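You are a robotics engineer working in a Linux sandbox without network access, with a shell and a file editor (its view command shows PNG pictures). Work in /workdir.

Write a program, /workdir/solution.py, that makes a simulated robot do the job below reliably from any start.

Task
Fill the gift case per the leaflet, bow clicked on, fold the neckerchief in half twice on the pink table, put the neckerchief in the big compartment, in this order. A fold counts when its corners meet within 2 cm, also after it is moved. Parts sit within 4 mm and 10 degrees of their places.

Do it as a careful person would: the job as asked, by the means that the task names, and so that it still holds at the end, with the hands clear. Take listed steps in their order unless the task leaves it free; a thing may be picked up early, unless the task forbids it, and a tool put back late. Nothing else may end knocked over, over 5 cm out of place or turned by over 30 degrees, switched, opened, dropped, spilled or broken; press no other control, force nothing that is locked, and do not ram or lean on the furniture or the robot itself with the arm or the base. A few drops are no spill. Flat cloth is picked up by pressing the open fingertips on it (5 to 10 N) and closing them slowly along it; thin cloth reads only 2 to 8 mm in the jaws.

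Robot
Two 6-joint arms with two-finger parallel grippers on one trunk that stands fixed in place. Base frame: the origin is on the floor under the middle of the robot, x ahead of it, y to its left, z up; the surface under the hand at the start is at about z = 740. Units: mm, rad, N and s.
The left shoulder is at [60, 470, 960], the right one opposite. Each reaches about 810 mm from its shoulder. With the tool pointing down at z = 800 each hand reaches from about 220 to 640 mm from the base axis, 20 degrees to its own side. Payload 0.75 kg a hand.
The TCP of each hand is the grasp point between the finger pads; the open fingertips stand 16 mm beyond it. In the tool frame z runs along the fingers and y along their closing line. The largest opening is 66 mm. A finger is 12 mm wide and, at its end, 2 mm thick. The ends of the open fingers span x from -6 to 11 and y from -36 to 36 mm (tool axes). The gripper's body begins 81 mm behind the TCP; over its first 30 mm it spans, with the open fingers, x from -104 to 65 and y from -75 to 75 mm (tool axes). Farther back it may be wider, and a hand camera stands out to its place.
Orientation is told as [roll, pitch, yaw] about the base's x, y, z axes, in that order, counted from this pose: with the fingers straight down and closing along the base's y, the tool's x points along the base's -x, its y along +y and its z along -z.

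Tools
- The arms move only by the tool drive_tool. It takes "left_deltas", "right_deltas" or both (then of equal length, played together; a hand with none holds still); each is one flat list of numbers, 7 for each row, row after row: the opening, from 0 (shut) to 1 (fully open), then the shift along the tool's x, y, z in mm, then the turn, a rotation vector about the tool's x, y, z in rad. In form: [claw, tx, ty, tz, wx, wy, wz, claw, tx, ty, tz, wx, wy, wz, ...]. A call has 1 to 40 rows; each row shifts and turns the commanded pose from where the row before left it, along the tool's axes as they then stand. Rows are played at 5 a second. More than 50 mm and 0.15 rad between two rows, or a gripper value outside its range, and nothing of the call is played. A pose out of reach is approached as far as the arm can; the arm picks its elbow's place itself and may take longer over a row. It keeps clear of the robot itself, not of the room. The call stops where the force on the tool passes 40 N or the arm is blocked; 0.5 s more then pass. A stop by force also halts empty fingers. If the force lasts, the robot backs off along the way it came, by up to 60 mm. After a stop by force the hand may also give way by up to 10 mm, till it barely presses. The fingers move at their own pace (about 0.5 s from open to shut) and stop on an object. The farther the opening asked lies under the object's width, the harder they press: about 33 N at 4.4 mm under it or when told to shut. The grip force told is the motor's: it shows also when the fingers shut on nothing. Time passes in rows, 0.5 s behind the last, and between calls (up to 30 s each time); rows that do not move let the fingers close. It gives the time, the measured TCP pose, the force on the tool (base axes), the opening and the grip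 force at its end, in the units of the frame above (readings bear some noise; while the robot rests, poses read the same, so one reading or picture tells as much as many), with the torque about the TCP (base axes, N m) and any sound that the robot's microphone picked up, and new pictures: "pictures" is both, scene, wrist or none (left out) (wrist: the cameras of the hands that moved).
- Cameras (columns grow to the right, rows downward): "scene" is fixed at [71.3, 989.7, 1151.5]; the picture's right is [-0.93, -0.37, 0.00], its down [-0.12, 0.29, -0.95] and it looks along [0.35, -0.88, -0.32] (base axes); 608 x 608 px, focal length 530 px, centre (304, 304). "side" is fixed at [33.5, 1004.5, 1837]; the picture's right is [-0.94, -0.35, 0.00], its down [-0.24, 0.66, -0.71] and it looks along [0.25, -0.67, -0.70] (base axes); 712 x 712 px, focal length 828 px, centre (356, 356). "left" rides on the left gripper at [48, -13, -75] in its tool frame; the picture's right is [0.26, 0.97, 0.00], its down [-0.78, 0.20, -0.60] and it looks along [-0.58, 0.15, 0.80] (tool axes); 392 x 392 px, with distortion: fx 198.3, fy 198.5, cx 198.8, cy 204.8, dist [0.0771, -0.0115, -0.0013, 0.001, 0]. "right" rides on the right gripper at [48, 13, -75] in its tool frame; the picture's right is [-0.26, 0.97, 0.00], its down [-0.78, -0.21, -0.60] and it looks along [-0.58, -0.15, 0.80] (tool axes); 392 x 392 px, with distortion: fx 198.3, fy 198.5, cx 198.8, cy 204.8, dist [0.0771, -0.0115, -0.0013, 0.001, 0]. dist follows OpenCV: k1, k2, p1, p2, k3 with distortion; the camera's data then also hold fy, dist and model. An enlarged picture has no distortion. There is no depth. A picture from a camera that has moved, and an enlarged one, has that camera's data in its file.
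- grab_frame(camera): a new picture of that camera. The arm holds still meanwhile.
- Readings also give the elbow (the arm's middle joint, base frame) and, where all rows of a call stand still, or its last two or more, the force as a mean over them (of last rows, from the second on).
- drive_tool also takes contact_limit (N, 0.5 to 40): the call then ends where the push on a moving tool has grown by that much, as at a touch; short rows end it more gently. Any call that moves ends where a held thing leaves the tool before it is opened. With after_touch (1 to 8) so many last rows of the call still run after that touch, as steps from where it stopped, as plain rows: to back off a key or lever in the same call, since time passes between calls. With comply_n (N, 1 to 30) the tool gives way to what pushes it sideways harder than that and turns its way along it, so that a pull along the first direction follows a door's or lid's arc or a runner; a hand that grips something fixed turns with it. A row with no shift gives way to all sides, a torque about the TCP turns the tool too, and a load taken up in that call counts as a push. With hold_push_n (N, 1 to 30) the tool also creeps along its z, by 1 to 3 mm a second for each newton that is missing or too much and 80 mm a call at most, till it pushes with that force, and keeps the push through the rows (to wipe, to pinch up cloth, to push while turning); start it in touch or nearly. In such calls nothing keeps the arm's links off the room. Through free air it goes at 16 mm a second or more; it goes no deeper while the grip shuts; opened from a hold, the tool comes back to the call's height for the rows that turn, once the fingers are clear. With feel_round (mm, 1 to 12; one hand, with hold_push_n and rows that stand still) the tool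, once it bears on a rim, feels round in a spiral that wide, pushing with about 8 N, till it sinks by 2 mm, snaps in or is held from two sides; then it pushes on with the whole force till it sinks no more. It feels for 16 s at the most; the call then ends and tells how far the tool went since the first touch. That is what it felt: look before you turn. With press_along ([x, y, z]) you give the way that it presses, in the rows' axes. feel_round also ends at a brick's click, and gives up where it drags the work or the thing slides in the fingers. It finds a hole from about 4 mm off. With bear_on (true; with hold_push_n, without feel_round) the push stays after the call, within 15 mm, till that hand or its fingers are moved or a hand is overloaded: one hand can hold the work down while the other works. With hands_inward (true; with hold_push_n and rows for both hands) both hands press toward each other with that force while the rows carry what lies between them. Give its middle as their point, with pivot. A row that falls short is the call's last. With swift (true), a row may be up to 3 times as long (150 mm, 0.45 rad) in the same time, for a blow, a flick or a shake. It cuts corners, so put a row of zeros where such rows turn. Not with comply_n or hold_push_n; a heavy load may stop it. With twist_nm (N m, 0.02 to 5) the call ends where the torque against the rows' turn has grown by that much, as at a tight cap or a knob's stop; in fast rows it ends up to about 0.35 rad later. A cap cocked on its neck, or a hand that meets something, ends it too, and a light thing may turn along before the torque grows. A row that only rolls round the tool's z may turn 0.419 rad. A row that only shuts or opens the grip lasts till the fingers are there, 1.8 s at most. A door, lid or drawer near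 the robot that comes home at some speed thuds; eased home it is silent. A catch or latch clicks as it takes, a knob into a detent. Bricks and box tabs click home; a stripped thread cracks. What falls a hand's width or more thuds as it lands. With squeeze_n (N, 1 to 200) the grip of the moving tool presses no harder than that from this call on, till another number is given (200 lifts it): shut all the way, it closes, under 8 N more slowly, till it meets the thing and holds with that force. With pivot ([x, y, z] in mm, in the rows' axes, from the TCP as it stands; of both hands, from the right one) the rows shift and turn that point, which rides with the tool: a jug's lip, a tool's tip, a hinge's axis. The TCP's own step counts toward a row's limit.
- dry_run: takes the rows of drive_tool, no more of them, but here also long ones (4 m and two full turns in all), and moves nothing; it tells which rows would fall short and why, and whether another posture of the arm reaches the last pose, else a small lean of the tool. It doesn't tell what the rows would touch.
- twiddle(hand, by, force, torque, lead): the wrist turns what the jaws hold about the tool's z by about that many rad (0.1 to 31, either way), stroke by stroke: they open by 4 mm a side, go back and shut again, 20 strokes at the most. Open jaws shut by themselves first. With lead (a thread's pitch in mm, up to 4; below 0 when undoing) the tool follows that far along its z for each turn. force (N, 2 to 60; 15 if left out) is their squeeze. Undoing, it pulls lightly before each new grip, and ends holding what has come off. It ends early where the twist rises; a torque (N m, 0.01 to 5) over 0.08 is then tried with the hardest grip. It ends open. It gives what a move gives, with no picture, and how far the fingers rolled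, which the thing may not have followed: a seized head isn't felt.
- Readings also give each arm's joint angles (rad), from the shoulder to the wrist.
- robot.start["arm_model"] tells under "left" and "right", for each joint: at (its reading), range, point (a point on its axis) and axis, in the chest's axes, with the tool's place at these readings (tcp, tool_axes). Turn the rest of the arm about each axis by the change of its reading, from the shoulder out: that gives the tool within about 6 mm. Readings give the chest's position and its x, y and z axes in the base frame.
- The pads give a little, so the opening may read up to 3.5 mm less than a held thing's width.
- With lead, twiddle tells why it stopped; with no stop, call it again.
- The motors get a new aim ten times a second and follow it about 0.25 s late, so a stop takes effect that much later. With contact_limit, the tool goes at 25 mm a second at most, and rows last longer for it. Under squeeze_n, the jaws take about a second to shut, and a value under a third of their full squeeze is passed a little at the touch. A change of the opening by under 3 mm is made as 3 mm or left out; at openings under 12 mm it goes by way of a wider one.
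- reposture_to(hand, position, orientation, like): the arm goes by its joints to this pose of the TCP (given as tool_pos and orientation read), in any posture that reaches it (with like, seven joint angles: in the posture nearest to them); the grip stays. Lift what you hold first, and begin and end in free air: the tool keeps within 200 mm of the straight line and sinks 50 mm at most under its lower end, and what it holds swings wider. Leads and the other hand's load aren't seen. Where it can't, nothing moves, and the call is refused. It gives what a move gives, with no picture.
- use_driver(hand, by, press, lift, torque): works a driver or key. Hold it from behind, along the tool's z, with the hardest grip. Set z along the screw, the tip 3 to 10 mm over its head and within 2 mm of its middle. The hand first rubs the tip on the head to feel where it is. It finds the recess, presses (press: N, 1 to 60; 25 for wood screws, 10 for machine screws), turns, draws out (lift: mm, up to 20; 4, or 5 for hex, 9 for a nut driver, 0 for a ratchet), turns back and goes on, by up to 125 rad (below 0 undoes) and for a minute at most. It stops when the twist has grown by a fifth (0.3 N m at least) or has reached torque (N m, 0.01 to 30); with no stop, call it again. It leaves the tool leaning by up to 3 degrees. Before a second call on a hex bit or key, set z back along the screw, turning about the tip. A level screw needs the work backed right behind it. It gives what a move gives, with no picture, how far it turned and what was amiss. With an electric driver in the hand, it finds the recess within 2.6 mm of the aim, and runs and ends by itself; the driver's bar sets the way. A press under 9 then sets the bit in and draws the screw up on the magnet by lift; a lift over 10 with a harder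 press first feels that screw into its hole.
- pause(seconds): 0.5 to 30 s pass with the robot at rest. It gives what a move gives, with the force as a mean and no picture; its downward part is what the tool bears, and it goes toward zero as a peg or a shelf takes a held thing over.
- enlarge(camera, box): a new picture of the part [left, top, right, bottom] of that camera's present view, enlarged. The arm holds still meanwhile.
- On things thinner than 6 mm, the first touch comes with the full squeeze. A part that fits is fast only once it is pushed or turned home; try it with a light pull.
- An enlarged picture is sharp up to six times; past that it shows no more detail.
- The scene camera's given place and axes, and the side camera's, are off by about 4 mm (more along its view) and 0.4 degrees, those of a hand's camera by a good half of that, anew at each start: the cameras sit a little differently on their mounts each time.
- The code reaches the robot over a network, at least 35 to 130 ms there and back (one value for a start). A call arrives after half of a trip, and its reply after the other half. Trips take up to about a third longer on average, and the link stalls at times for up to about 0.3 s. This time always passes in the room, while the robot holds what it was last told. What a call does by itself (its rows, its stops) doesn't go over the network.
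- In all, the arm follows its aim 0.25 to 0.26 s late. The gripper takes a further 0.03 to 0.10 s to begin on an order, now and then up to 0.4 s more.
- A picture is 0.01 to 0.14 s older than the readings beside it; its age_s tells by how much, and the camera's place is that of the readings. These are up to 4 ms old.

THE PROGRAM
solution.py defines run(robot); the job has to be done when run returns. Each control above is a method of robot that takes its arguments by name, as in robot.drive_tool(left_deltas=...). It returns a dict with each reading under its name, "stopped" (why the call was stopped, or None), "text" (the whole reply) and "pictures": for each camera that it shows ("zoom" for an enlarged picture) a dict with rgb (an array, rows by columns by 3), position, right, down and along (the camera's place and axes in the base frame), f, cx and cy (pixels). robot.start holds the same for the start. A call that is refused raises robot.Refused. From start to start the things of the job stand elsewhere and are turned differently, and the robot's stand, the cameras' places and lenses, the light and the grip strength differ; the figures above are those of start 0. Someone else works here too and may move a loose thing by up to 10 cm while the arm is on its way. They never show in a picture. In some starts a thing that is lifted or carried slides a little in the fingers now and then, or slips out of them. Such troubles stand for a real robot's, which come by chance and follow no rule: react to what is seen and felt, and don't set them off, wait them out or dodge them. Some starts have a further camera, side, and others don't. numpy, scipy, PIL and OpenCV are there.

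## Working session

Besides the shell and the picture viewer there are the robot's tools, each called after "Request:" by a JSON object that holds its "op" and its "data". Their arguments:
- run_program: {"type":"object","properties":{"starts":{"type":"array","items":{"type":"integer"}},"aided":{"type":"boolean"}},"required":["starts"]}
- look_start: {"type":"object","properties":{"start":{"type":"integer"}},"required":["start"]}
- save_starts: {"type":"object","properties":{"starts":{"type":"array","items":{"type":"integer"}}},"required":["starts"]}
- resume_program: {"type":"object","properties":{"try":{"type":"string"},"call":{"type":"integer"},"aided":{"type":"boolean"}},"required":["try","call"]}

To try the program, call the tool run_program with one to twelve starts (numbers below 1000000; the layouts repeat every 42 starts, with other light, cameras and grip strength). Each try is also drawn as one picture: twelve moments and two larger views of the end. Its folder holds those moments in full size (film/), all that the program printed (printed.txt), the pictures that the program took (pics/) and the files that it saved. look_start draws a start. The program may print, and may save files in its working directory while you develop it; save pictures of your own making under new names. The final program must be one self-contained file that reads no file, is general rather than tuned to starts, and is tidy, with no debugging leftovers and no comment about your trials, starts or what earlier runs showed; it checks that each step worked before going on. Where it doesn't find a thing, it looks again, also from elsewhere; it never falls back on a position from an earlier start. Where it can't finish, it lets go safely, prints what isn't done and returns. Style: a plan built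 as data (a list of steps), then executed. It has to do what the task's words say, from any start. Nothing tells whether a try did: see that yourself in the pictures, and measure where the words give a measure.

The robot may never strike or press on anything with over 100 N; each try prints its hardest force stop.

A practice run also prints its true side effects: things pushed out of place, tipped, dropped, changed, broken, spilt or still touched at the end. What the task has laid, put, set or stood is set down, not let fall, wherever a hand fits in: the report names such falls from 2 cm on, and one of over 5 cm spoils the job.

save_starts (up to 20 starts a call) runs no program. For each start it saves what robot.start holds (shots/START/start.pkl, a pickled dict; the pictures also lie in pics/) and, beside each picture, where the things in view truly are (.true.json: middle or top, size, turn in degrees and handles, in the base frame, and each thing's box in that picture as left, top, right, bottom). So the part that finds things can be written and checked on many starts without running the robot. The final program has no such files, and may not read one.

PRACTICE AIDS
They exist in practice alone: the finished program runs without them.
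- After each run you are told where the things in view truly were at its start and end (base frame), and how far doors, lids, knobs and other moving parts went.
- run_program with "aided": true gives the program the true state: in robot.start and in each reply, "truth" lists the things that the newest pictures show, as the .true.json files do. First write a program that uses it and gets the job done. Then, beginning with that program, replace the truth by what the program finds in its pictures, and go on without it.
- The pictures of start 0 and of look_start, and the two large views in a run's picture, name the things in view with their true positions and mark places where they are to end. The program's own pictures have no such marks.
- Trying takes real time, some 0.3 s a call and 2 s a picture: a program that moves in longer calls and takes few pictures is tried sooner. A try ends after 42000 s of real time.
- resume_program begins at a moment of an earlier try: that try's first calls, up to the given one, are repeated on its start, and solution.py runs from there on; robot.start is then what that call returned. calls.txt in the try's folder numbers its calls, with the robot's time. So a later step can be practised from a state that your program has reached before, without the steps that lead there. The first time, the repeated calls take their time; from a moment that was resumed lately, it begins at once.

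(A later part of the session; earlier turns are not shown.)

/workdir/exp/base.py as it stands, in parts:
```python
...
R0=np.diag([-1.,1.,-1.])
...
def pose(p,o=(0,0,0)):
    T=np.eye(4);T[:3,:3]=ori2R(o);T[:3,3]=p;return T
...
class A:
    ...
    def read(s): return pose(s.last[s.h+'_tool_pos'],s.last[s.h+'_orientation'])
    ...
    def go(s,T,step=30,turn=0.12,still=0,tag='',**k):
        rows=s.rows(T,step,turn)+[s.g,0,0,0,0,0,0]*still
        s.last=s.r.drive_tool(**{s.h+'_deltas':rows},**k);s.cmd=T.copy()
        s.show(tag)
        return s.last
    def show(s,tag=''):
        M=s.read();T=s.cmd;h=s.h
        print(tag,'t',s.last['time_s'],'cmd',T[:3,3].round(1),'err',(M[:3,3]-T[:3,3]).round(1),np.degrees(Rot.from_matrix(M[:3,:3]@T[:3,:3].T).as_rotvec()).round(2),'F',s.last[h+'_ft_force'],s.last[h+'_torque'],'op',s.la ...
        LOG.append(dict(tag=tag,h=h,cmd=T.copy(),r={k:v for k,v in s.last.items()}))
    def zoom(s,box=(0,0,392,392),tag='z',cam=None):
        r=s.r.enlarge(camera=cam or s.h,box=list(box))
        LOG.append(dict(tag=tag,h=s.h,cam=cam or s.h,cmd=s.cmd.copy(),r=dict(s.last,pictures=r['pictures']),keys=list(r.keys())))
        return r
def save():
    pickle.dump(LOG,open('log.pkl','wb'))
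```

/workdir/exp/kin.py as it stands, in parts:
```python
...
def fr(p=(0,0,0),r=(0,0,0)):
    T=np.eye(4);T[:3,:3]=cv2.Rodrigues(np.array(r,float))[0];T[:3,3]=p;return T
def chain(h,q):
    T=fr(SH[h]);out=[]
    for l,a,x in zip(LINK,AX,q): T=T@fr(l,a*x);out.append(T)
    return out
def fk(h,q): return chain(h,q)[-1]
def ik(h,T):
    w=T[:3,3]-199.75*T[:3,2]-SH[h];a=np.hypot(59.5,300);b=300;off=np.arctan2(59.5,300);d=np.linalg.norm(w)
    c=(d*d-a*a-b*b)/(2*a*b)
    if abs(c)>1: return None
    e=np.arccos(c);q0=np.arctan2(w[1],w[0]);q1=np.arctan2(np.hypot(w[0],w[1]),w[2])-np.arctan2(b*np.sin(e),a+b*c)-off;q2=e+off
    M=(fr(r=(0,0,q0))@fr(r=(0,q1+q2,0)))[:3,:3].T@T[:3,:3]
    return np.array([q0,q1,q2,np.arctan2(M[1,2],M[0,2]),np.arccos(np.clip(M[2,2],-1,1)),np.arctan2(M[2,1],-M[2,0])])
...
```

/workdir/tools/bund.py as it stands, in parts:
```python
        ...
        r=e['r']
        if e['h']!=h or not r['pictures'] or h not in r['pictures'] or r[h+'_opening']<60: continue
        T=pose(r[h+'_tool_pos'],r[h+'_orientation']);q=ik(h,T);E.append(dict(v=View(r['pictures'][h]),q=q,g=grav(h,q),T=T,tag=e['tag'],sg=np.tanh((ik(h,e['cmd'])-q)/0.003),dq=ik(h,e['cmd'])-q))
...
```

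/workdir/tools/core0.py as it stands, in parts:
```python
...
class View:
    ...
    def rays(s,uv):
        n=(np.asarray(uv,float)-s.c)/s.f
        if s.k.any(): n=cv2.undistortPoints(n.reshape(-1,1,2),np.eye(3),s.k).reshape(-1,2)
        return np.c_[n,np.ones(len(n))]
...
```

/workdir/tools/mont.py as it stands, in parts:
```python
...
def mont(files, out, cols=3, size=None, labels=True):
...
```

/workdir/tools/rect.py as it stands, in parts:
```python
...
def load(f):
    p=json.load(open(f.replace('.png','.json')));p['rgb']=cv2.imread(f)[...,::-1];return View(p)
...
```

```bash
cd /workdir && sed -i "s/or r\[h+'_opening'\]<60: continue/or r[h+'_opening']<60 or not okay(h,e['cmd'],0): continue/" tools/bund.py; grep -n "out of reach\|^ t\|^pose" runs/005_start1/out.txt | sed -n 26,32p;  (python3 tools/bund.py 0.01 1e-6 > tmp/o1 &  python3 tools/bund.py 3 0.005 > tmp/o2; wait); cat tmp/o1 tmp/o2
```

```text
43:pose t 56.0 cmd [349.2 127.3 942.5] err [ 0.5 -1.8 -6.9] [0.64 0.38 0.11] F [3.0, -3.7, -0.8] [-0.06, -0.05, 0.03] op 65.8 None
44:pose t 58.2 cmd [391.3 108.2 908. ] err [-2.9  1.1  1.6] [ 0.36 -0.04 -0.47] F [-2.5, 2.9, -0.1] [0.03, -0.02, -0.04] op 65.8 None
45:pose t 60.1 cmd [431.4 112.1 944.4] err [-1.2  1.1 -9.3] [1.22 0.7  0.1 ] F [-0.3, 0.0, -1.9] [-0.11, -0.08, -0.04] op 65.8 None
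46: t 60.8 cmd [441.4 112.1 944.4] err [-1.7  0.7  0.6] [ 0.35 -0.05  0.07] F [-2.9, 3.0, -0.3] [-0.03, -0.08, 0.01] op 65.8 None
48: t 62.7 cmd [421.4 112.1 944.4] err [ 1.4  0.7 -9.6] [ 1.13  0.83 -0.34] F [4.9, -3.8, -0.5] [0.08, 0.02, -0.05] op 65.8 None
50: t 64.6 cmd [431.4 122.1 944.4] err [-0.   0.1 -6.9] [ 0.99  0.74 -0.02] F [3.1, -2.7, 0.5] [0.06, 0.07, -0.05] op 65.8 None
52: t 66.5 cmd [431.4 102.1 944.4] err [-0.2  0.7  1.7] [ 0.18 -0.03 -0.16] F [-3.1, 2.7, -1.2] [-0.09, -0.11, 0.0] op 65.8 None
1 left med 0.399 off [ 1.78 -0.31  0.41 -4.89  0.39  1.39] comp [ 0.02 -0.09 -0.2  -0.4 ] base [-0.  0.  0.] tool [-0.21  0.7  -0.02] [ 0.28 -0.    0.01] intr [-1.52  0.1  -0.81] 0.0005 -0.07 lash [ 0.  0. -0. -0.  0. -0.]
    rest rms [0.33 0.23 0.25 0.04 0.06 0.08 0.04 0.04 0.03 0.06 0.05 0.05 0.3 ] max [0.83 0.5  0.78 0.13 0.16 0.18]
1 right med 0.312 off [-0.34  0.63 -0.11  0.87  0.02  0.78] comp [-0.02 -0.04 -0.37 -0.45] base [ 0. -0.  0.] tool [-0.88 -0.09 -0.42] [-0.3  0.6  0. ] intr [-2.16  0.31 -2.63] 0.0088 -0.06 lash [ 0.  0.  0.  0.  0. -0.]
    rest rms [0.19 0.18 0.33 0.04 0.03 0.06 0.02 0.04 0.02 0.03 0.04 0.05 0.28] max [0.48 0.6  1.02 0.08 0.07 0.14]
6 left med 0.499 off [ 0.02 -1.73 -0.54 -2.64 -3.34 -0.81] comp [ 0.07  0.54  0.06 -1.34] base [-0. -0. -0.] tool [ 1.   -0.82  0.12] [ 0.41  0.68 -0.01] intr [-0.86 -0.42 -2.82] 0.0109 0.06 lash [ 0.  0. -0.  0.  0. -0.]
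    rest rms [0.35 0.53 0.47 0.1  0.08 0.1  0.04 0.06 0.05 0.08 0.09 0.08 0.55] max [1.   1.64 1.8  0.33 0.16 0.31]
1 left med 0.361 off [ 1.58  0.41 -0.67 -4.97  0.25  1.21] comp [-0.03  0.06 -0.7  -0.07] base [-0.65  4.18  0.77] tool [-0.67  0.61  0.17] [0.21 0.09 0.01] intr [-0.94  0.34 -0.4 ] -0.0009 -0.07 lash [-0.01  0.   -0.   -0.06  0.01  0.  ]
    rest rms [0.18 0.22 0.3  0.03 0.04 0.06 0.03 0.04 0.02 0.04 0.04 0.04 0.29] max [0.63 0.6  1.15 0.07 0.11 0.15]
1 right med 0.311 off [-0.25  0.99 -0.2   0.9  -0.06  0.85] comp [-0.04 -0.05 -0.4  -0.33] base [ 0.68 -1.05  2.42] tool [-0.39  0.08 -0.09] [-0.27  0.55  0.01] intr [-1.9   0.29 -2.58] 0.0094 -0.06 lash [ 0.    0.01  0.    0.01  0.01 -0.01]
    rest rms [0.18 0.16 0.32 0.03 0.03 0.05 0.02 0.04 0.02 0.03 0.04 0.05 0.28] max [0.43 0.4  1.   0.08 0.08 0.13]
6 left med 0.391 off [ 1.05  1.63 -2.12 -2.53 -3.69  0.07] comp [-0.1   0.44 -0.77 -0.75] base [-15.21   0.63   6.64] tool [-1.21  0.51  0.9 ] [0.3  0.39 0.  ] intr [-1.58  0.18 -1.42] 0.0018 -0.1 lash [ 0.02  0.   -0.01 -0.04 -0.03 -0.  ]
    rest rms [0.37 0.24 0.48 0.06 0.07 0.12 0.05 0.06 0.03 0.07 0.06 0.07 0.48] max [0.95 0.65 1.4  0.14 0.14 0.32]Traceback (most recent call last):
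  File "/workdir/tools/bund.py", line 22, in <module>
    x=np.zeros(32);x[:6]=np.median([ik(h,o['true'])-ik(h,o['read']) for o in reg if o['s']==s and o['h']==h and ik(h,o['true']) is not None],0)
                                    ~~~~~~~~~~~~~~~^~~~~~~~~~~~~~~~
TypeError: unsupported operand type(s) for -: 'float' and 'NoneType'
Traceback (most recent call last):
  File "/workdir/tools/bund.py", line 22, in <module>
    x=np.zeros(32);x[:6]=np.median([ik(h,o['true'])-ik(h,o['read']) for o in reg if o['s']==s and o['h']==h and ik(h,o['true']) is not None],0)
                                    ~~~~~~~~~~~~~~~^~~~~~~~~~~~~~~~
TypeError: unsupported operand type(s) for -: 'float' and 'NoneType'
```

```bash
cd /workdir && cat > tmp/c.py <<'EOF'
import sys;sys.path.insert(0,'tools')
from rect import *
for a,b in(('009_zoom','010_left'),('059_zoom','058_left'),('060_zoom','059_zoom')):
    z=load(f'runs/003_start1/pics/{a}.png');v=load(f'runs/003_start1/pics/{b}.png')
    U=np.stack(np.meshgrid(np.arange(392),np.arange(392)),-1).reshape(-1,2)
    m=v.px(z.rays(U)).reshape(392,392,2).astype(np.float32)
    w=cv2.remap(v.rgb.copy(),m,None,cv2.INTER_CUBIC)
    g0=cv2.cvtColor(z.rgb.copy(),cv2.COLOR_RGB2GRAY);g1=cv2.cvtColor(w,cv2.COLOR_RGB2GRAY)
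    p=cv2.goodFeaturesToTrack(g0,200,0.05,12);q,st,er=cv2.calcOpticalFlowPyrLK(g0,g1,p,None,winSize=(15,15),maxLevel=1)
    d=(q-p)[:,0];print(np.median(d,0),np.percentile(np.abs(d),80,axis=0),m[0,0],m[-1,-1],z.f,z.c,g0.mean(),g1.mean())
EOF
python3 tmp/c.py; sed -i "s/and ik(h,o\['true'\]) is not None/and ik(h,o['true']) is not None and ik(h,o['read']) is not None/; s/or not okay(h,e\['cmd'\],0): continue/or not okay(h,e['cmd'],0) or not okay(h,pose(r[h+'_tool_pos'],r[h+'_orientation']),0): continue/" tools/bund.py; python3 tools/bund.py 20 1e-6
```

```text
[0.05 0.02] [0.63 0.52] [-8.21 -7.74] [397.8 398.8] [209.9 209.9] [198.5 202.8] 123.05087073094543 111.3870652852978
[ 0.19 -0.05] [0.27 0.14] [-8.21 -7.74] [397.8 398.8] [209.9 209.9] [198.5 202.8] 110.60928389212827 109.73660063515202
[0.54 0.27] [1.1  0.85] [126.49  53.28] [262.57 189.37] [603.1 603.1] [206.9 429.6] 106.75115186380675 104.27367503123699
1 left med 0.365 off [ 1.6   0.45 -0.53 -4.95  0.3   1.26] comp [-0.03  0.01 -0.49 -0.08] base [-0.53  4.1   1.12] tool [-0.52  0.25  0.39] [0.21 0.06 0.01] intr [-0.95  0.16 -0.57] -0.0007 -0.08 lash [-0.  0. -0. -0. -0.  0.]
    rest rms [0.16 0.22 0.31 0.03 0.04 0.06 0.03 0.04 0.02 0.04 0.04 0.04 0.31] max [0.55 0.64 1.19 0.08 0.11 0.13]
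1 right med 0.31 off [-0.25  1.24 -0.36  0.92 -0.12  0.87] comp [-0.04 -0.03 -0.38 -0.3 ] base [ 0.56 -1.53  4.21] tool [-0.22  0.13  0.24] [-0.26  0.55  0.01] intr [-1.78  0.28 -2.57] 0.0099 -0.06 lash [ 0.  0.  0.  0.  0. -0.]
    rest rms [0.18 0.16 0.33 0.04 0.03 0.05 0.02 0.04 0.02 0.03 0.04 0.05 0.28] max [0.39 0.4  0.98 0.08 0.08 0.14]
6 left med 0.374 off [ 1.06  1.71 -2.15 -2.54 -3.7   0.06] comp [-0.1   0.44 -0.52 -0.57] base [-15.07   0.83   8.35] tool [-1.29  0.37  1.92] [0.26 0.34 0.  ] intr [-1.62  0.25 -1.33] 0.0015 -0.09 lash [ 0.  0. -0. -0. -0. -0.]
    rest rms [0.37 0.25 0.47 0.06 0.06 0.12 0.05 0.06 0.03 0.07 0.06 0.07 0.45] max [0.93 0.76 1.44 0.14 0.15 0.32]
6 right med 0.321 off [-1.15  0.6  -0.93  3.58 -0.89  0.77] comp [-0.04  0.17 -0.08 -0.65] base [-4.11 -2.65  3.65] tool [-1.32 -1.15  0.15] [-0.3   0.45  0.  ] intr [-1.63 -0.28 -1.84] 0.0021 -0.1 lash [ 0.  0.  0.  0. -0. -0.]
    rest rms [0.22 0.27 0.36 0.06 0.04 0.05 0.02 0.05 0.03 0.05 0.04 0.05 0.28] max [0.82 0.57 0.97 0.12 0.09 0.14]
8 left med 0.492 off [ 0.01  1.45 -1.59  0.4  -0.01  2.03] comp [-0.06  0.18 -0.4   0.17] base [-2.56  0.91  2.83] tool [-0.64  0.5   0.12] [ 0.32 -0.01  0.01] intr [-1.12 -0.05 -0.13] -0.0002 -0.05 lash [ 0.  0. -0. -0.  0. -0.]
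    rest rms [0.37 0.43 0.65 0.07 0.07 0.1  0.05 0.08 0.04 0.07 0.08 0.07 0.24] max [1.24 1.3  2.26 0.2  0.24 0.34]
8 right med 0.457 off [-0.19  0.3   1.47  1.53  1.87 -2.35] comp [ 0.03 -0.2  -0.23  0.11] base [11.35 -1.19  5.72] tool [-0.03 -0.32 -0.16] [-0.08 -0.01 -0.02] intr [-2.24 -0.01 -1.11] -0.0023 -0.03 lash [ 0.  0. -0.  0. -0.  0.]
    rest rms [0.46 0.39 0.62 0.07 0.06 0.13 0.06 0.07 0.03 0.05 0.05 0.09 0.29] max [1.33 1.11 1.95 0.2  0.22 0.42]
```

```bash
cd /workdir && cat exp/base.py exp/kin.py > solution.py; cat >> solution.py <<'EOF'
import io,contextlib
def run(robot):
  with contextlib.redirect_stdout(open('out.txt','w')):
    L=A(robot,'left');R=A(robot,'right')
    R.go(pose([330,-450,1050]))
    for k,T in enumerate([pose([320,45,850],(0,0,-1.57)),fr([555,0,860],(0,0,-0.8))@fr(r=(0,-0.7,0))@pose([0,0,0]),pose([285,300,900])]):
        L.go(fr([0,0,60])@L.cmd);L.go(T);q=ik('left',T)
        for d in [1]*14+[-1]*22+[1]*16+[0]*2+[-4]*6+[4]*6:
            q=q+d*0.002;L.go(fk('left',q),tag='s%d'%k)
    save()
EOF
cat > tmp/p.py <<'EOF'
import sys;sys.path.insert(0,'exp')
from kin import *
from base import pose
import pickle,glob
try:
    import matplotlib;matplotlib.use('Agg');import matplotlib.pyplot as plt
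except Exception as e: print(e);plt=None
ds=sorted(glob.glob('runs/006*'))
im=np.full((len(ds)*3*150,6*260,3),255,np.uint8)
for a,d in enumerate(ds):
    L=pickle.load(open(d+'/log.pkl','rb'))
    for k in range(3):
        E=[e for e in L if e['tag']=='s%d'%k];c=np.array([ik('left',e['cmd']) for e in E]);q=np.array([ik('left',pose(e['r']['left_tool_pos'],e['r']['left_orientation'])) for e in E])
        for j in range(6):
            y0=(a*3+k)*150+75
            for g in(-10,-5,0,5,10): cv2.line(im,(j*260,y0-g*4),(j*260+250,y0-g*4),(200,200,200) if g else (0,0,0))
            cv2.polylines(im,[np.c_[j*260+np.arange(len(c))*3.7,y0-(c[:,j]-q[:,j])*4000].astype(np.int32)],False,(0,0,255),1,cv2.LINE_AA)
cv2.imwrite('tmp/a.png',im)
EOF
```

```text
(no output)
```

Request:
{"op": "run_program", "data": {"starts": [1,6]}}

```text
start 1: the program ran to its end; ended at 165 s after 205 calls; force stops 0; side effects: none; picture: runs/006_start1/film.png
truly, at the start (base frame, mm): long divider middle [415.0, 202.0, 765.0], turned 0.0 degrees; short divider middle [285.0, 333.0, 765.0], turned -90.0 degrees; short divider middle [285.0, 297.0, 765.0], turned -90.0 degrees; short divider middle [285.0, 261.0, 765.0], turned -90.0 degrees; greeting card middle [285.0, 369.0, 767.0], turned 0.0 degrees; soap box middle [642.0, 387.0, 779.0], turned -51.0 degrees; rose water bottle middle [327.0, 462.0, 785.0], turned -22.0 degrees; amber oil bottle middle [364.0, 338.0, 785.0], turned 147.0 degrees; incense box middle [543.0, 365.0, 779.0], turned -153.0 degrees; red bow middle [650.0, 154.0, 752.0], turned 178.0 degrees; neckerchief middle [415.0, -256.0, 740.0], its own corners [[257.0, -75.0, 740.0], [234.0, -414.0, 740.0], [573.0, -437.0, 740.0], [596.0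, -98.0, 740.0]], 100% lying open; pink table top [580.0, -70.0, 740.0], turned -90.0 degrees; big compartment top [447.0, 45.0, 746.0], turned -90.0 degrees; gift case middle [415.0, 45.0, 765.0], turned -90.0 degrees
truly, at the end (base frame, mm): long divider middle [415.0, 202.0, 765.0], turned 0.0 degrees; short divider middle [285.0, 333.0, 765.0], turned -90.0 degrees; short divider middle [285.0, 297.0, 765.0], turned -90.0 degrees; short divider middle [285.0, 261.0, 765.0], turned -90.0 degrees; greeting card middle [285.0, 369.0, 767.0], turned 0.0 degrees; soap box middle [642.0, 387.0, 779.0], turned -51.0 degrees; rose water bottle middle [327.0, 462.0, 785.0], turned -22.0 degrees; amber oil bottle middle [364.0, 338.0, 785.0], turned 147.0 degrees; incense box middle [543.0, 365.0, 779.0], turned -153.0 degrees; red bow middle [650.0, 154.0, 752.0], turned 178.0 degrees; neckerchief middle [415.0, -256.0, 740.0], its own corners [[257.0, -75.0, 740.0], [234.0, -414.0, 740.0], [573.0, -437.0, 740.0], [596.0, -98.0, 740.0]], 100% lying open; pink table top [580.0, -70.0, 740.0], turned -90.0 degrees; big compartment top [447.0, 45.0, 746.0], turned -90.0 degrees; gift case middle [415.0, 45.0, 765.0], turned -90.0 degrees

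start 6: the program ran to its end; ended at 187 s after 205 calls; force stops 0; side effects: none; picture: runs/006_start6/film.png
truly, at the start (base frame, mm): long divider middle [415.0, 202.0, 765.0], turned 0.0 degrees; short divider middle [285.0, 333.0, 765.0], turned -90.0 degrees; short divider middle [285.0, 297.0, 765.0], turned -90.0 degrees; short divider middle [285.0, 261.0, 765.0], turned -90.0 degrees; greeting card middle [285.0, 369.0, 767.0], turned 0.0 degrees; soap box middle [480.0, 416.0, 779.0], turned 10.0 degrees; rose water bottle middle [722.0, 339.0, 785.0], turned 175.0 degrees; amber oil bottle middle [609.0, 175.0, 785.0], turned -69.0 degrees; incense box middle [618.0, 265.0, 779.0], turned 105.0 degrees; red bow middle [475.0, 271.0, 752.0], turned -138.0 degrees; neckerchief middle [437.0, -290.0, 740.0], its own corners [[325.0, -77.0, 740.0], [224.0, -402.0, 740.0], [549.0, -503.0, 740.0], [650.0, -178.0, 740.0]], 100% lying open; pink table top [580.0, -70.0, 740.0], turned -90.0 degrees; big compartment top [447.0, 45.0, 746.0], turned -90.0 degrees; gift case middle [415.0, 45.0, 765.0], turned -90.0 degrees
truly, at the end (base frame, mm): long divider middle [415.0, 202.0, 765.0], turned 0.0 degrees; short divider middle [285.0, 333.0, 765.0], turned -90.0 degrees; short divider middle [285.0, 297.0, 765.0], turned -90.0 degrees; short divider middle [285.0, 261.0, 765.0], turned -90.0 degrees; greeting card middle [285.0, 369.0, 767.0], turned 0.0 degrees; soap box middle [480.0, 416.0, 779.0], turned 10.0 degrees; rose water bottle middle [722.0, 339.0, 785.0], turned 175.0 degrees; amber oil bottle middle [609.0, 175.0, 785.0], turned -69.0 degrees; incense box middle [618.0, 265.0, 779.0], turned 105.0 degrees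; red bow middle [475.0, 271.0, 752.0], turned -138.0 degrees; neckerchief middle [437.0, -290.0, 740.0], its own corners [[325.0, -77.0, 740.0], [224.0, -402.0, 740.0], [549.0, -503.0, 740.0], [650.0, -178.0, 740.0]], 100% lying open; big compartment top [447.0, 45.0, 746.0], turned -90.0 degrees; gift case middle [415.0, 45.0, 765.0], turned -90.0 degrees
```

```bash
cd /workdir && python3 tmp/p.py
```

```text
No module named 'matplotlib'
```

View /workdir/tmp/a.png

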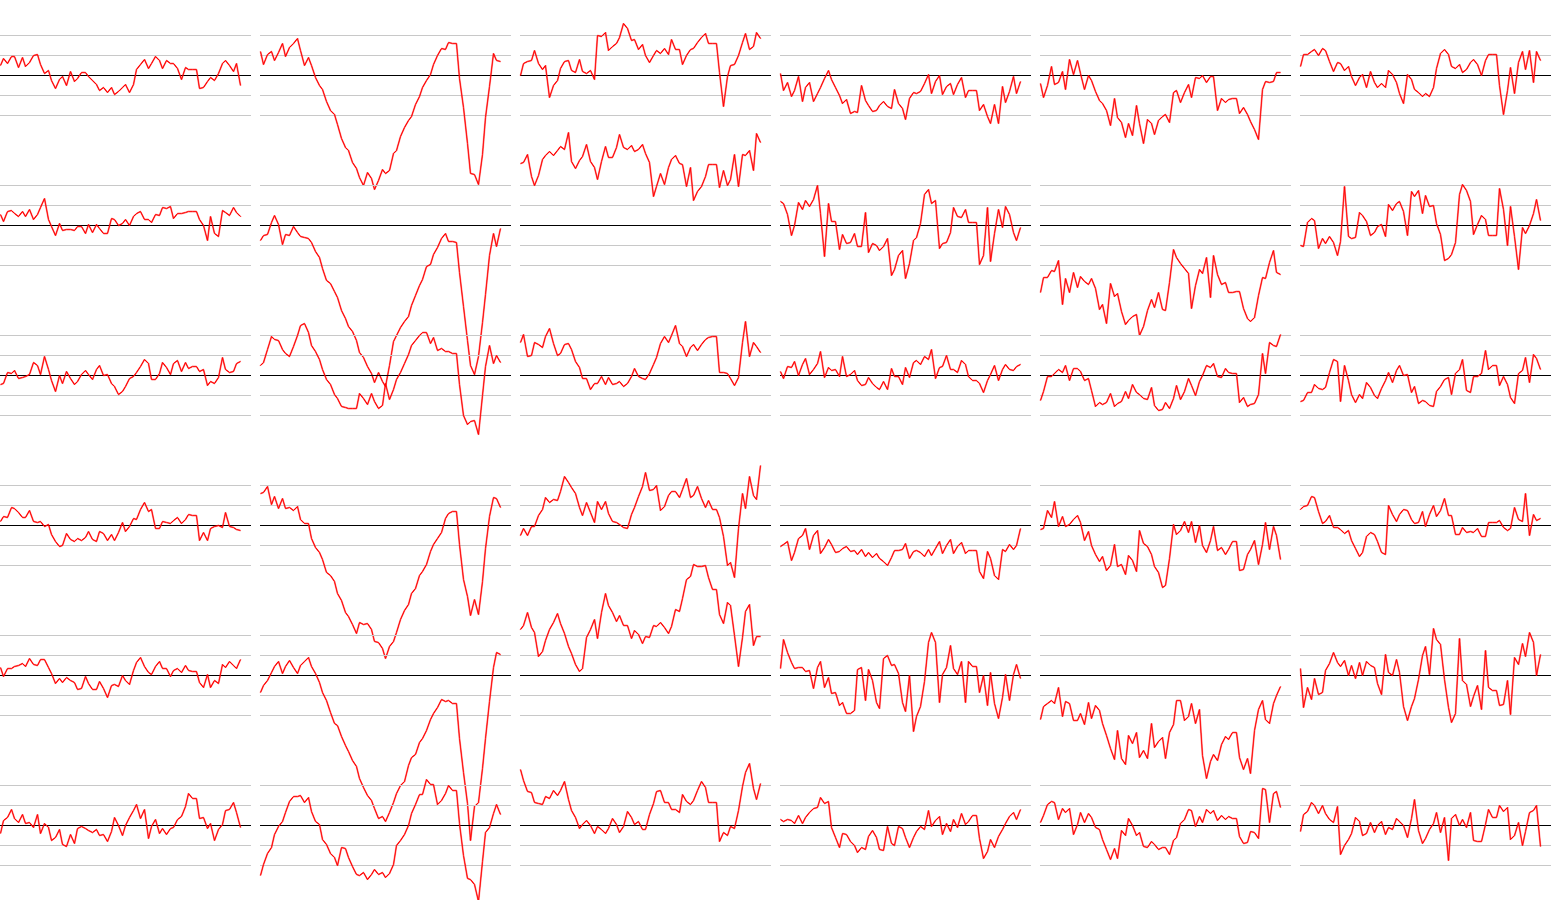

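Request:
{"op": "save_starts", "data": {"starts": [20,21,22,23,24,25,26,27,28,29,30,31]}}

```text
shots/20: start.pkl, pics/000_scene.true.json, pics/000_right.true.json, pics/000_left.true.json, pics/000_side.true.json
shots/21: start.pkl, pics/000_scene.true.json, pics/000_right.true.json, pics/000_left.true.json, pics/000_side.true.json
shots/22: start.pkl, pics/000_scene.true.json, pics/000_right.true.json, pics/000_left.true.json, pics/000_side.true.json
shots/23: start.pkl, pics/000_scene.true.json, pics/000_right.true.json, pics/000_left.true.json, pics/000_side.true.json
shots/24: start.pkl, pics/000_scene.true.json, pics/000_right.true.json, pics/000_left.true.json, pics/000_side.true.json
shots/25: start.pkl, pics/000_scene.true.json, pics/000_right.true.json, pics/000_left.true.json, pics/000_side.true.json
shots/26: start.pkl, pics/000_scene.true.json, pics/000_right.true.json, pics/000_left.true.json, pics/000_side.true.json
shots/27: start.pkl, pics/000_scene.true.json, pics/000_right.true.json, pics/000_left.true.json, pics/000_side.true.json
shots/28: start.pkl, pics/000_scene.true.json, pics/000_right.true.json, pics/000_left.true.json, pics/000_side.true.json
shots/29: start.pkl, pics/000_scene.true.json, pics/000_right.true.json, pics/000_left.true.json, pics/000_side.true.json
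shots/30: start.pkl, pics/000_scene.true.json, pics/000_right.true.json, pics/000_left.true.json, pics/000_side.true.json
shots/31: start.pkl, pics/000_scene.true.json, pics/000_right.true.json, pics/000_left.true.json, pics/000_side.true.json
```

```bash
cd /workdir && python3 - <<'EOF'
import json,glob,pickle
for s in range(20,32):
    th={t['name']:t for f in glob.glob(f'shots/{s}/pics/*.true.json') for t in json.load(open(f))['things']}
    st=pickle.load(open(f'shots/{s}/start.pkl','rb'))
    print(s,st['pictures']['scene']['position'].round(),'side' in st['pictures'],' '.join(f"{k[:4]}{[int(x) for x in th[k]['centre'][:2]]}{th[k].get('yaw','') if k[:4] in('gift','long') else ''}" for k in('gift case','long divider','neckerchief','red bow','soap box','incense box','rose water bottle','amber oil bottle','gift case leaflet') if k in th).replace(', ',','))
EOF
cat > exp/cl.py <<'EOF'
CAL={(1,'right'):([-0.25,1.24,-0.36,0.92,-0.12,0.87],[0,-0.04,-0.03,-0.38,-0.3,0],[0.56,-1.53,4.21]),(1,'left'):([1.6,0.45,-0.53,-4.95,0.3,1.26],[0,-0.03,0.01,-0.49,-0.08,0],[-0.53,4.1,1.12])}
def app(T,P): return np.asarray(P)@T[:3,:3].T+T[:3,3]
def grav(h,q):
    C=chain(h,q);ms=[(0.8,app(C[1],[20,0,220])),(0.7,app(C[3],[0,0,170])),(0.9,app(C[5],[-10,0,-110]))];first=[1,3,5]
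    return np.array([sum(np.cross(p-C[i][:3,3],[0,0,-9.81e-3*m])@(C[i][:3,:3]@AX[i]) for (m,p),f in zip(ms,first) if f>=i) for i in range(6)])
def tip(p,yaw=0,lean=0): return fr(p,(0,0,yaw))@fr(r=(0,-lean,0))@pose([0,0,0])@fr((-4.5,0,-16))
class B(A):
    def tocmd(s,T):
        o,c,b=CAL[(1,s.h)];q=ik(s.h,fr(-np.array(b))@T);return fk(s.h,q-np.radians(o)-np.radians(c)*grav(s.h,q))
    def true(s):
        o,c,b=CAL[(1,s.h)];q=ik(s.h,s.read());return fr(b)@fk(s.h,q+np.radians(o)+np.radians(c)*grav(s.h,q))
    def tipat(s): return app(s.true(),[4.5,0,16])
    def to(s,T,**k): return s.go(s.tocmd(T),**k)
    def path(s,Ts,step=15,**k):
        rows=[]
        for T in Ts: C=s.tocmd(T);rows+=s.rows(C,step);s.cmd=C
        for i in range(0,len(rows),280): s.last=s.r.drive_tool(**{s.h+'_deltas':rows[i:i+280]},**k)
        s.show('path')
    def pinch(s,p,yaw,lean=0,op=40,push=7):
        s.g=op/66;s.to(tip([*p,790],yaw,lean));s.to(tip([*p,741],yaw,lean),step=8)
        rows=[s.g,0,0,0,0,0,0]*5
        for g in np.linspace(s.g,0,10): rows+=[float(g),0,0,0,0,0,0]
        s.g=0;s.last=s.r.drive_tool(**{s.h+'_deltas':rows},hold_push_n=push);s.show('pinch');print(s.tipat(),[l for l in s.last['text'].split('\n') if not l.startswith(('left_','right_','chest'))])
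    def see(s,tag=''):
        r=s.r.grab_frame(camera='side');t=[t for t in r['truth'] if t['name']=='neckerchief'][0];print('SEE',tag,np.array(t['own_corners']).astype(int).tolist(),t.get('lies_open'),t['top_z'],s.last[s.h+'_opening'],{k:v for k,v in t.items() if k not in('name','centre','corners','own_corners','lies_open','top_z','box')});return np.array(t['own_corners'])
import contextlib
def run(robot):
  with contextlib.redirect_stdout(open('out.txt','w',buffering=1)):
    try: main(robot)
    finally: save()
EOF
cat exp/base.py exp/kin.py exp/cl.py > solution.py; cat >> solution.py <<'EOF'
def main(robot):
    L=B(robot,'left');R=B(robot,'right')
    c=R.see()[:,:2];a=(c[1]+c[2])/2;b=(c[0]+c[3])/2;u=(b-a)/340;yaw=np.arctan2(u[1],u[0])-np.pi/2
    R.to(tip([*(a+20*u),900],yaw))
    R.pinch(a+20*u,yaw,op=30);R.see('pinched')
    arc=lambda t:tip([*(a+u*(170-150*np.cos(t))),748+120*np.sin(t)],yaw)
    for t0 in np.arange(4)*np.pi/4:
        R.path([arc(t) for t in np.linspace(t0,t0+np.pi/4,5)[1:]]);R.see('arc')
    R.g=0.4;R.go(R.cmd,still=3);R.go(fr((0,0,120))@R.cmd,step=10);R.see('end')
EOF
```

```text
20 [   17. -1265.  1421.] True gift[415,45]-90.0 long[415,202]0.0 neck[440,-288] red [551,477] soap[561,194] ince[375,356] rose[462,304] ambe[530,323] gift[766,148]-79.0
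21 [ 156. -959. 1193.] True gift[415,95]-90.0 long[330,277]5.0 neck[376,-246] red [470,395] soap[527,305] ince[556,392] rose[595,329] ambe[574,458]
22 [  183. -1034.  1162.] True gift[415,45]-90.0 long[415,202]0.0 neck[386,-344] red [586,363] soap[602,103] ince[383,275] rose[471,330] ambe[723,257]
23 [ 306. -979. 1271.] True gift[415,45]-90.0 long[415,202]0.0 neck[404,-264] red [612,234] soap[519,256] ince[657,367] rose[562,458] ambe[474,414]
24 [-291. 1629. 1370.] True gift[415,45]-90.0 long[415,202]0.0 neck[447,-300] red [621,177] soap[395,351] ince[346,426] rose[413,474] ambe[534,253] gift[772,-15]-89.0
25 [-257. 1638. 1438.] True gift[415,45]-90.0 long[415,202]0.0 neck[414,-252] red [434,408] soap[406,509] ince[260,414] rose[467,264] ambe[514,431] gift[717,114]-94.0
26 [ 116. -951. 1154.] True gift[415,45]-90.0 long[415,202]0.0 neck[417,-299] red [610,222] soap[487,357] ince[532,261] rose[421,292] ambe[359,388]
27 [-395. 1533. 1328.] True gift[415,45]-90.0 long[415,202]0.0 neck[431,-319] red [619,174] soap[454,328] ince[608,265] rose[389,292] ambe[651,403]
28 [ 113. 1666. 1377.] True gift[415,45]-90.0 long[415,202]0.0 neck[431,-297] red [559,201] soap[498,358] ince[514,268] rose[355,447] ambe[263,189]
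29 [-369. 1598. 1287.] True gift[415,45]-90.0 long[415,202]0.0 neck[398,-297] red [458,249] soap[407,363] ince[437,453] rose[611,378] ambe[523,457]
30 [  15. 1217. 1405.] True gift[415,45]-90.0 long[463,245]1.0 neck[434,-299] red [584,429] soap[351,388] ince[598,331] rose[481,294] ambe[444,470]
31 [ 101. 1361. 1184.] True gift[415,45]-90.0 long[415,202]0.0 neck[441,-331] red [566,334] soap[540,255] ince[351,372] rose[550,489] ambe[482,460] gift[755,51]-94.0
```

Request:
{"op": "run_program", "data": {"starts": [1], "aided": true}}

```text
start 1: the program ran to its end; ended at 25 s after 17 calls; force stops 0; side effects: none; picture: runs/008_start1/film.png
truly, at the start (base frame, mm): long divider middle [415.0, 202.0, 765.0], turned 0.0 degrees; short divider middle [285.0, 333.0, 765.0], turned -90.0 degrees; short divider middle [285.0, 297.0, 765.0], turned -90.0 degrees; short divider middle [285.0, 261.0, 765.0], turned -90.0 degrees; greeting card middle [285.0, 369.0, 767.0], turned 0.0 degrees; soap box middle [642.0, 387.0, 779.0], turned -51.0 degrees; rose water bottle middle [327.0, 462.0, 785.0], turned -22.0 degrees; amber oil bottle middle [364.0, 338.0, 785.0], turned 147.0 degrees; incense box middle [543.0, 365.0, 779.0], turned -153.0 degrees; red bow middle [650.0, 154.0, 752.0], turned 178.0 degrees; neckerchief middle [415.0, -256.0, 740.0], its own corners [[257.0, -75.0, 740.0], [234.0, -414.0, 740.0], [573.0, -437.0, 740.0], [596.0, -98.0, 740.0]], 100% lying open; pink table top [580.0, -70.0, 740.0], turned -90.0 degrees; big compartment top [447.0, 45.0, 746.0], turned -90.0 degrees; gift case middle [415.0, 45.0, 765.0], turned -90.0 degrees
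truly, at the end (base frame, mm): long divider middle [415.0, 202.0, 765.0], turned 0.0 degrees; short divider middle [285.0, 333.0, 765.0], turned -90.0 degrees; short divider middle [285.0, 297.0, 765.0], turned -90.0 degrees; short divider middle [285.0, 261.0, 765.0], turned -90.0 degrees; greeting card middle [285.0, 369.0, 767.0], turned 0.0 degrees; soap box middle [642.0, 387.0, 779.0], turned -51.0 degrees; rose water bottle middle [327.0, 462.0, 785.0], turned -22.0 degrees; amber oil bottle middle [364.0, 338.0, 785.0], turned 147.0 degrees; incense box middle [543.0, 365.0, 779.0], turned -153.0 degrees; red bow middle [650.0, 154.0, 752.0], turned 178.0 degrees; neckerchief middle [415.0, -255.0, 740.0], its own corners [[257.0, -75.0, 740.0], [238.0, -414.0, 740.0], [569.0, -437.0, 740.0], [596.0, -98.0, 740.0]], 100% lying open; pink table top [580.0, -70.0, 740.0], turned -90.0 degrees; big compartment top [447.0, 45.0, 746.0], turned -90.0 degrees; gift case middle [415.0, 45.0, 765.0], turned -90.0 degrees; gift case leaflet middle [800.0, -11.0, 873.0], turned -89.0 degrees
```

```bash
cd /workdir; cat > tools/cl.sh <<'EOF'
d=$(ls -dt runs/* | head -1); grep -v '^ t\|^path' $d/out.txt | cut -c1-260
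python3 - <<E
import sys,glob,cv2;sys.path.insert(0,'tools');from mont import mont
mont([cv2.imread(f)[300:712,100:560] for f in sorted(glob.glob('$d/pics/*side.png'))[${1:-2}:]],'tmp/a.png',${2:-3},${3:-460})
E
EOF
bash tools/cl.sh
```

```text
SEE  [[257, -75, 740], [234, -414, 740], [573, -437, 740], [596, -98, 740]] 1.0 740.0 66.0 {}
pinch t 10.5 cmd [ 408.6 -404.6  757.7] err [ 4.5  4.7 -0.5] [ 1.17 -0.94 -0.1 ] F [-0.9, -0.3, 10.2] [-0.02, -0.01, 0.01] op 0.0 None
[ 409.75290312 -400.57746094  740.40708594] ['time_s: 10.5', "right joints allow a turn about the tool's z of: [2.793, -3.142]"]
SEE pinched [[256, -76, 740], [241, -416, 740], [571, -436, 740], [596, -97, 740]] 1.0 740.0 0.0 {}
SEE arc [[257, -75, 740], [238, -414, 740], [569, -437, 740], [596, -98, 740]] 1.0 740.0 0.0 {}
SEE arc [[257, -75, 740], [238, -414, 740], [569, -437, 740], [596, -98, 740]] 1.0 740.0 0.0 {}
SEE arc [[257, -75, 740], [238, -414, 740], [569, -437, 740], [596, -98, 740]] 1.0 740.0 0.0 {}
SEE arc [[257, -75, 740], [238, -414, 740], [569, -437, 740], [596, -98, 740]] 1.0 740.0 0.0 {}
SEE end [[257, -75, 740], [238, -414, 740], [569, -437, 740], [596, -98, 740]] 1.0 740.0 26.0 {}
```

View /workdir/tmp/a.png

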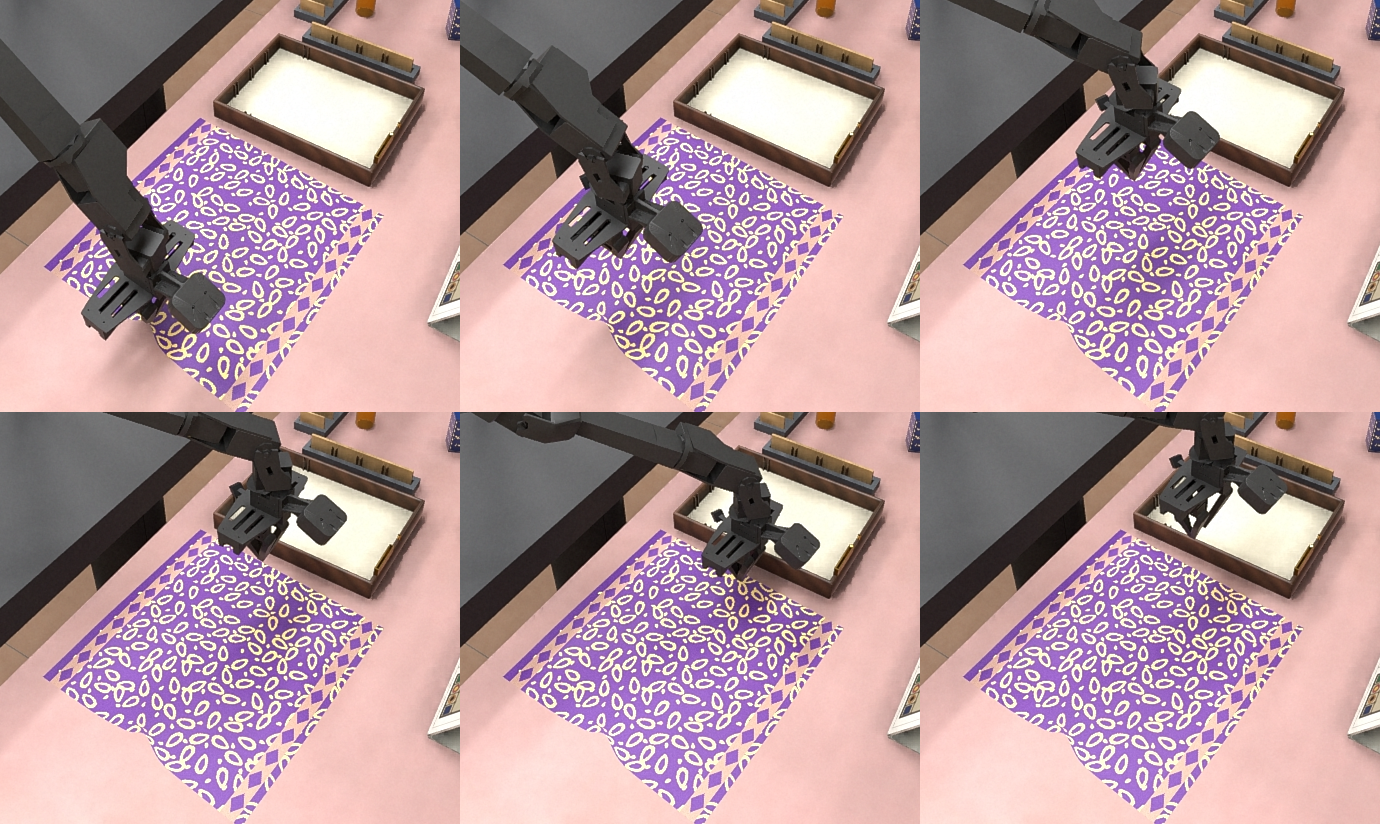

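```bash
cd /workdir && python3 - <<'EOF'
s=open('exp/cl.py').read()
s=s.replace("    def see(s","""    def sync(s,T):
        C=s.tocmd(T);t=s.last['time_s'];s.last=s.r.reposture_to(hand=s.h,position=C[:3,3].tolist(),orientation=Rot.from_matrix(C[:3,:3]@R0).as_euler('xyz').tolist());s.cmd=C;s.show(' t sync %.1f'%t)
    def see(s""").replace("s.to(tip([*p,790],yaw,lean));","s.to(tip([*p,800],yaw,lean));s.sync(tip([*p,790],yaw,lean));")
open('exp/cl.py','w').write(s)
EOF
cat exp/base.py exp/kin.py exp/cl.py > solution.py; cat >> solution.py <<'EOF'
def main(robot):
    L=B(robot,'left');R=B(robot,'right')
    c=R.see()[:,:2];a=(c[1]+c[2])/2;b=(c[0]+c[3])/2;u=(b-a)/340;yaw=np.arctan2(u[1],u[0])-np.pi/2
    R.to(tip([*(a+40*u),900],yaw))
    R.pinch(a+40*u,yaw,op=66);R.see('pinched');R.zoom((100,60,300,260))
    arc=lambda t:tip([*(a+u*(170-130*np.cos(t))),748+120*np.sin(t)],yaw)
    for t0 in np.arange(4)*np.pi/4:
        R.path([arc(t) for t in np.linspace(t0,t0+np.pi/4,5)[1:]]);R.see('arc')
    R.g=0.4;R.go(R.cmd,still=3);R.go(fr((0,0,120))@R.cmd,step=10);R.see('end')
EOF
```

```text
(no output)
```

Request:
{"op": "run_program", "data": {"starts": [1], "aided": true}}

```text
start 1: the program ran to its end; ended at 27 s after 19 calls; force stops 0; side effects: none; picture: runs/009_start1/film.png
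truly, at the start (base frame, mm): long divider middle [415.0, 202.0, 765.0], turned 0.0 degrees; short divider middle [285.0, 333.0, 765.0], turned -90.0 degrees; short divider middle [285.0, 297.0, 765.0], turned -90.0 degrees; short divider middle [285.0, 261.0, 765.0], turned -90.0 degrees; greeting card middle [285.0, 369.0, 767.0], turned 0.0 degrees; soap box middle [642.0, 387.0, 779.0], turned -51.0 degrees; rose water bottle middle [327.0, 462.0, 785.0], turned -22.0 degrees; amber oil bottle middle [364.0, 338.0, 785.0], turned 147.0 degrees; incense box middle [543.0, 365.0, 779.0], turned -153.0 degrees; red bow middle [650.0, 154.0, 752.0], turned 178.0 degrees; neckerchief middle [415.0, -256.0, 740.0], its own corners [[257.0, -75.0, 740.0], [234.0, -414.0, 740.0], [573.0, -437.0, 740.0], [596.0, -98.0, 740.0]], 100% lying open; pink table top [580.0, -70.0, 740.0], turned -90.0 degrees; big compartment top [447.0, 45.0, 746.0], turned -90.0 degrees; gift case middle [415.0, 45.0, 765.0], turned -90.0 degrees
truly, at the end (base frame, mm): long divider middle [415.0, 202.0, 765.0], turned 0.0 degrees; short divider middle [285.0, 333.0, 765.0], turned -90.0 degrees; short divider middle [285.0, 297.0, 765.0], turned -90.0 degrees; short divider middle [285.0, 261.0, 765.0], turned -90.0 degrees; greeting card middle [285.0, 369.0, 767.0], turned 0.0 degrees; soap box middle [642.0, 387.0, 779.0], turned -51.0 degrees; rose water bottle middle [327.0, 462.0, 785.0], turned -22.0 degrees; amber oil bottle middle [364.0, 338.0, 785.0], turned 147.0 degrees; incense box middle [543.0, 365.0, 779.0], turned -153.0 degrees; red bow middle [650.0, 154.0, 752.0], turned 178.0 degrees; neckerchief middle [420.0, -199.0, 748.0], its own corners [[256.0, -124.0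, 740.0], [394.0, -278.0, 764.0], [489.0, -263.0, 763.0], [591.0, -159.0, 740.0]], 40% lying open; pink table top [580.0, -70.0, 740.0], turned -90.0 degrees; big compartment top [447.0, 45.0, 746.0], turned -90.0 degrees; gift case middle [415.0, 45.0, 765.0], turned -90.0 degrees; gift case leaflet middle [800.0, -11.0, 873.0], turned -89.0 degrees
```

```bash
cd /workdir && bash tools/cl.sh; grep sync $(ls -dt runs/* | head -1)/out.txt
```

```text
SEE  [[257, -75, 740], [234, -414, 740], [573, -437, 740], [596, -98, 740]] 1.0 740.0 66.0 {}
pinch t 12.8 cmd [ 409.9 -384.7  757.8] err [-0.4 -0.5 -1. ] [0.11 0.26 0.01] F [-1.0, 0.1, 7.5] [0.0, 0.0, 0.0] op 1.8 None
[ 405.69952504 -386.09133766  740.05607743] ['time_s: 12.8', "right joints allow a turn about the tool's z of: [2.793, -3.316]"]
SEE pinched [[257, -115, 740], [262, -452, 740], [539, -476, 740], [596, -142, 740]] 0.92 750.0 1.8 {}
SEE arc [[256, -118, 740], [299, -449, 768], [471, -457, 740], [592, -153, 740]] 0.8 823.0 1.8 {}
SEE arc [[257, -120, 740], [404, -319, 740], [424, -309, 740], [591, -155, 740]] 0.53 865.0 1.8 {}
SEE arc [[258, -118, 740], [408, -278, 740], [459, -285, 749], [591, -155, 740]] 0.42 832.0 1.8 {}
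SEE arc [[256, -119, 740], [395, -271, 762], [476, -258, 767], [591, -156, 740]] 0.39 787.0 1.8 {}
SEE end [[256, -124, 740], [394, -278, 764], [489, -263, 763], [591, -159, 740]] 0.4 786.0 26.8 {}
 t sync 4.6 t 5.3 cmd [ 409.3 -385.2  806.5] err [-1.4  0.1 -0.7] [-0.14  0.41  0.08] F [-1.6, 0.1, 0.8] [0.04, 0.06, -0.05] op 66.0 None
```

View /workdir/tmp/a.png

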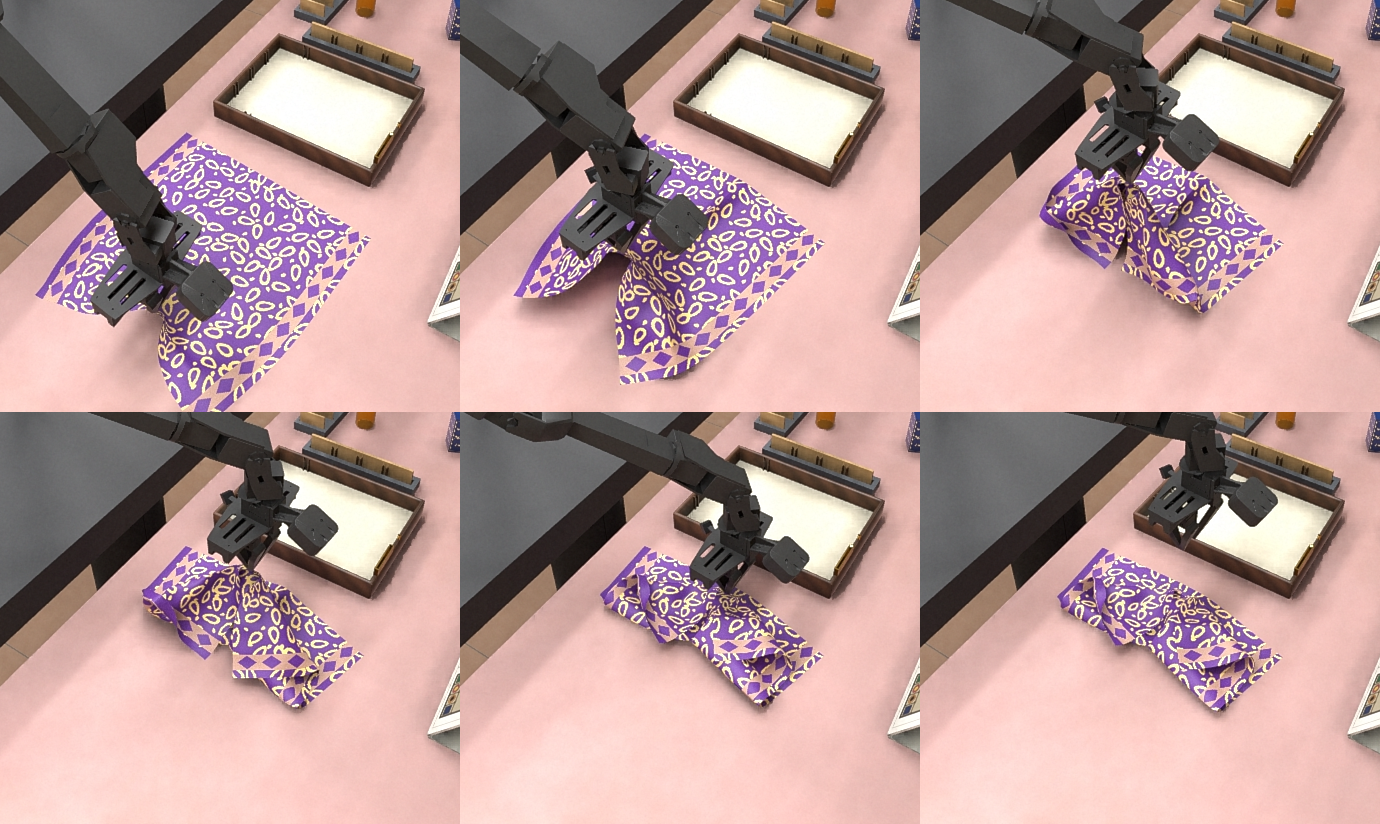

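```bash
cd /workdir && cat exp/base.py exp/kin.py exp/cl.py > solution.py; cat >> solution.py <<'EOF'
def main(robot):
    L=B(robot,'left');R=B(robot,'right')
    def unit(v): return v/np.linalg.norm(v)
    c=R.see()[:,:2]
    R.to(tip([400,-400,900]))
    for k,op,ins in((2,50,15),(1,50,30),(0,40,25),(2,66,10),(1,40,8)):
        d=unit(c.mean(0)-c[k]);yaw=(np.arctan2(d[1],d[0])-0.3)%np.pi-np.pi/2+0.3
        p=c[k]+ins*d
        R.to(tip([*p,850],yaw))
        R.pinch(p,yaw,op=op);R.zoom((100,60,300,260))
        R.to(tip([*(p+10*d),780],yaw),step=8);R.zoom((100,60,300,260));R.see('lift')
        R.to(tip([*p,745],yaw),step=8)
        R.g=0.3;R.go(R.cmd,still=3);R.go(fr((0,0,60))@R.cmd,step=10);R.zoom((100,30,300,230));c=R.see('end')[:,:2]
EOF
```

```text
(no output)
```

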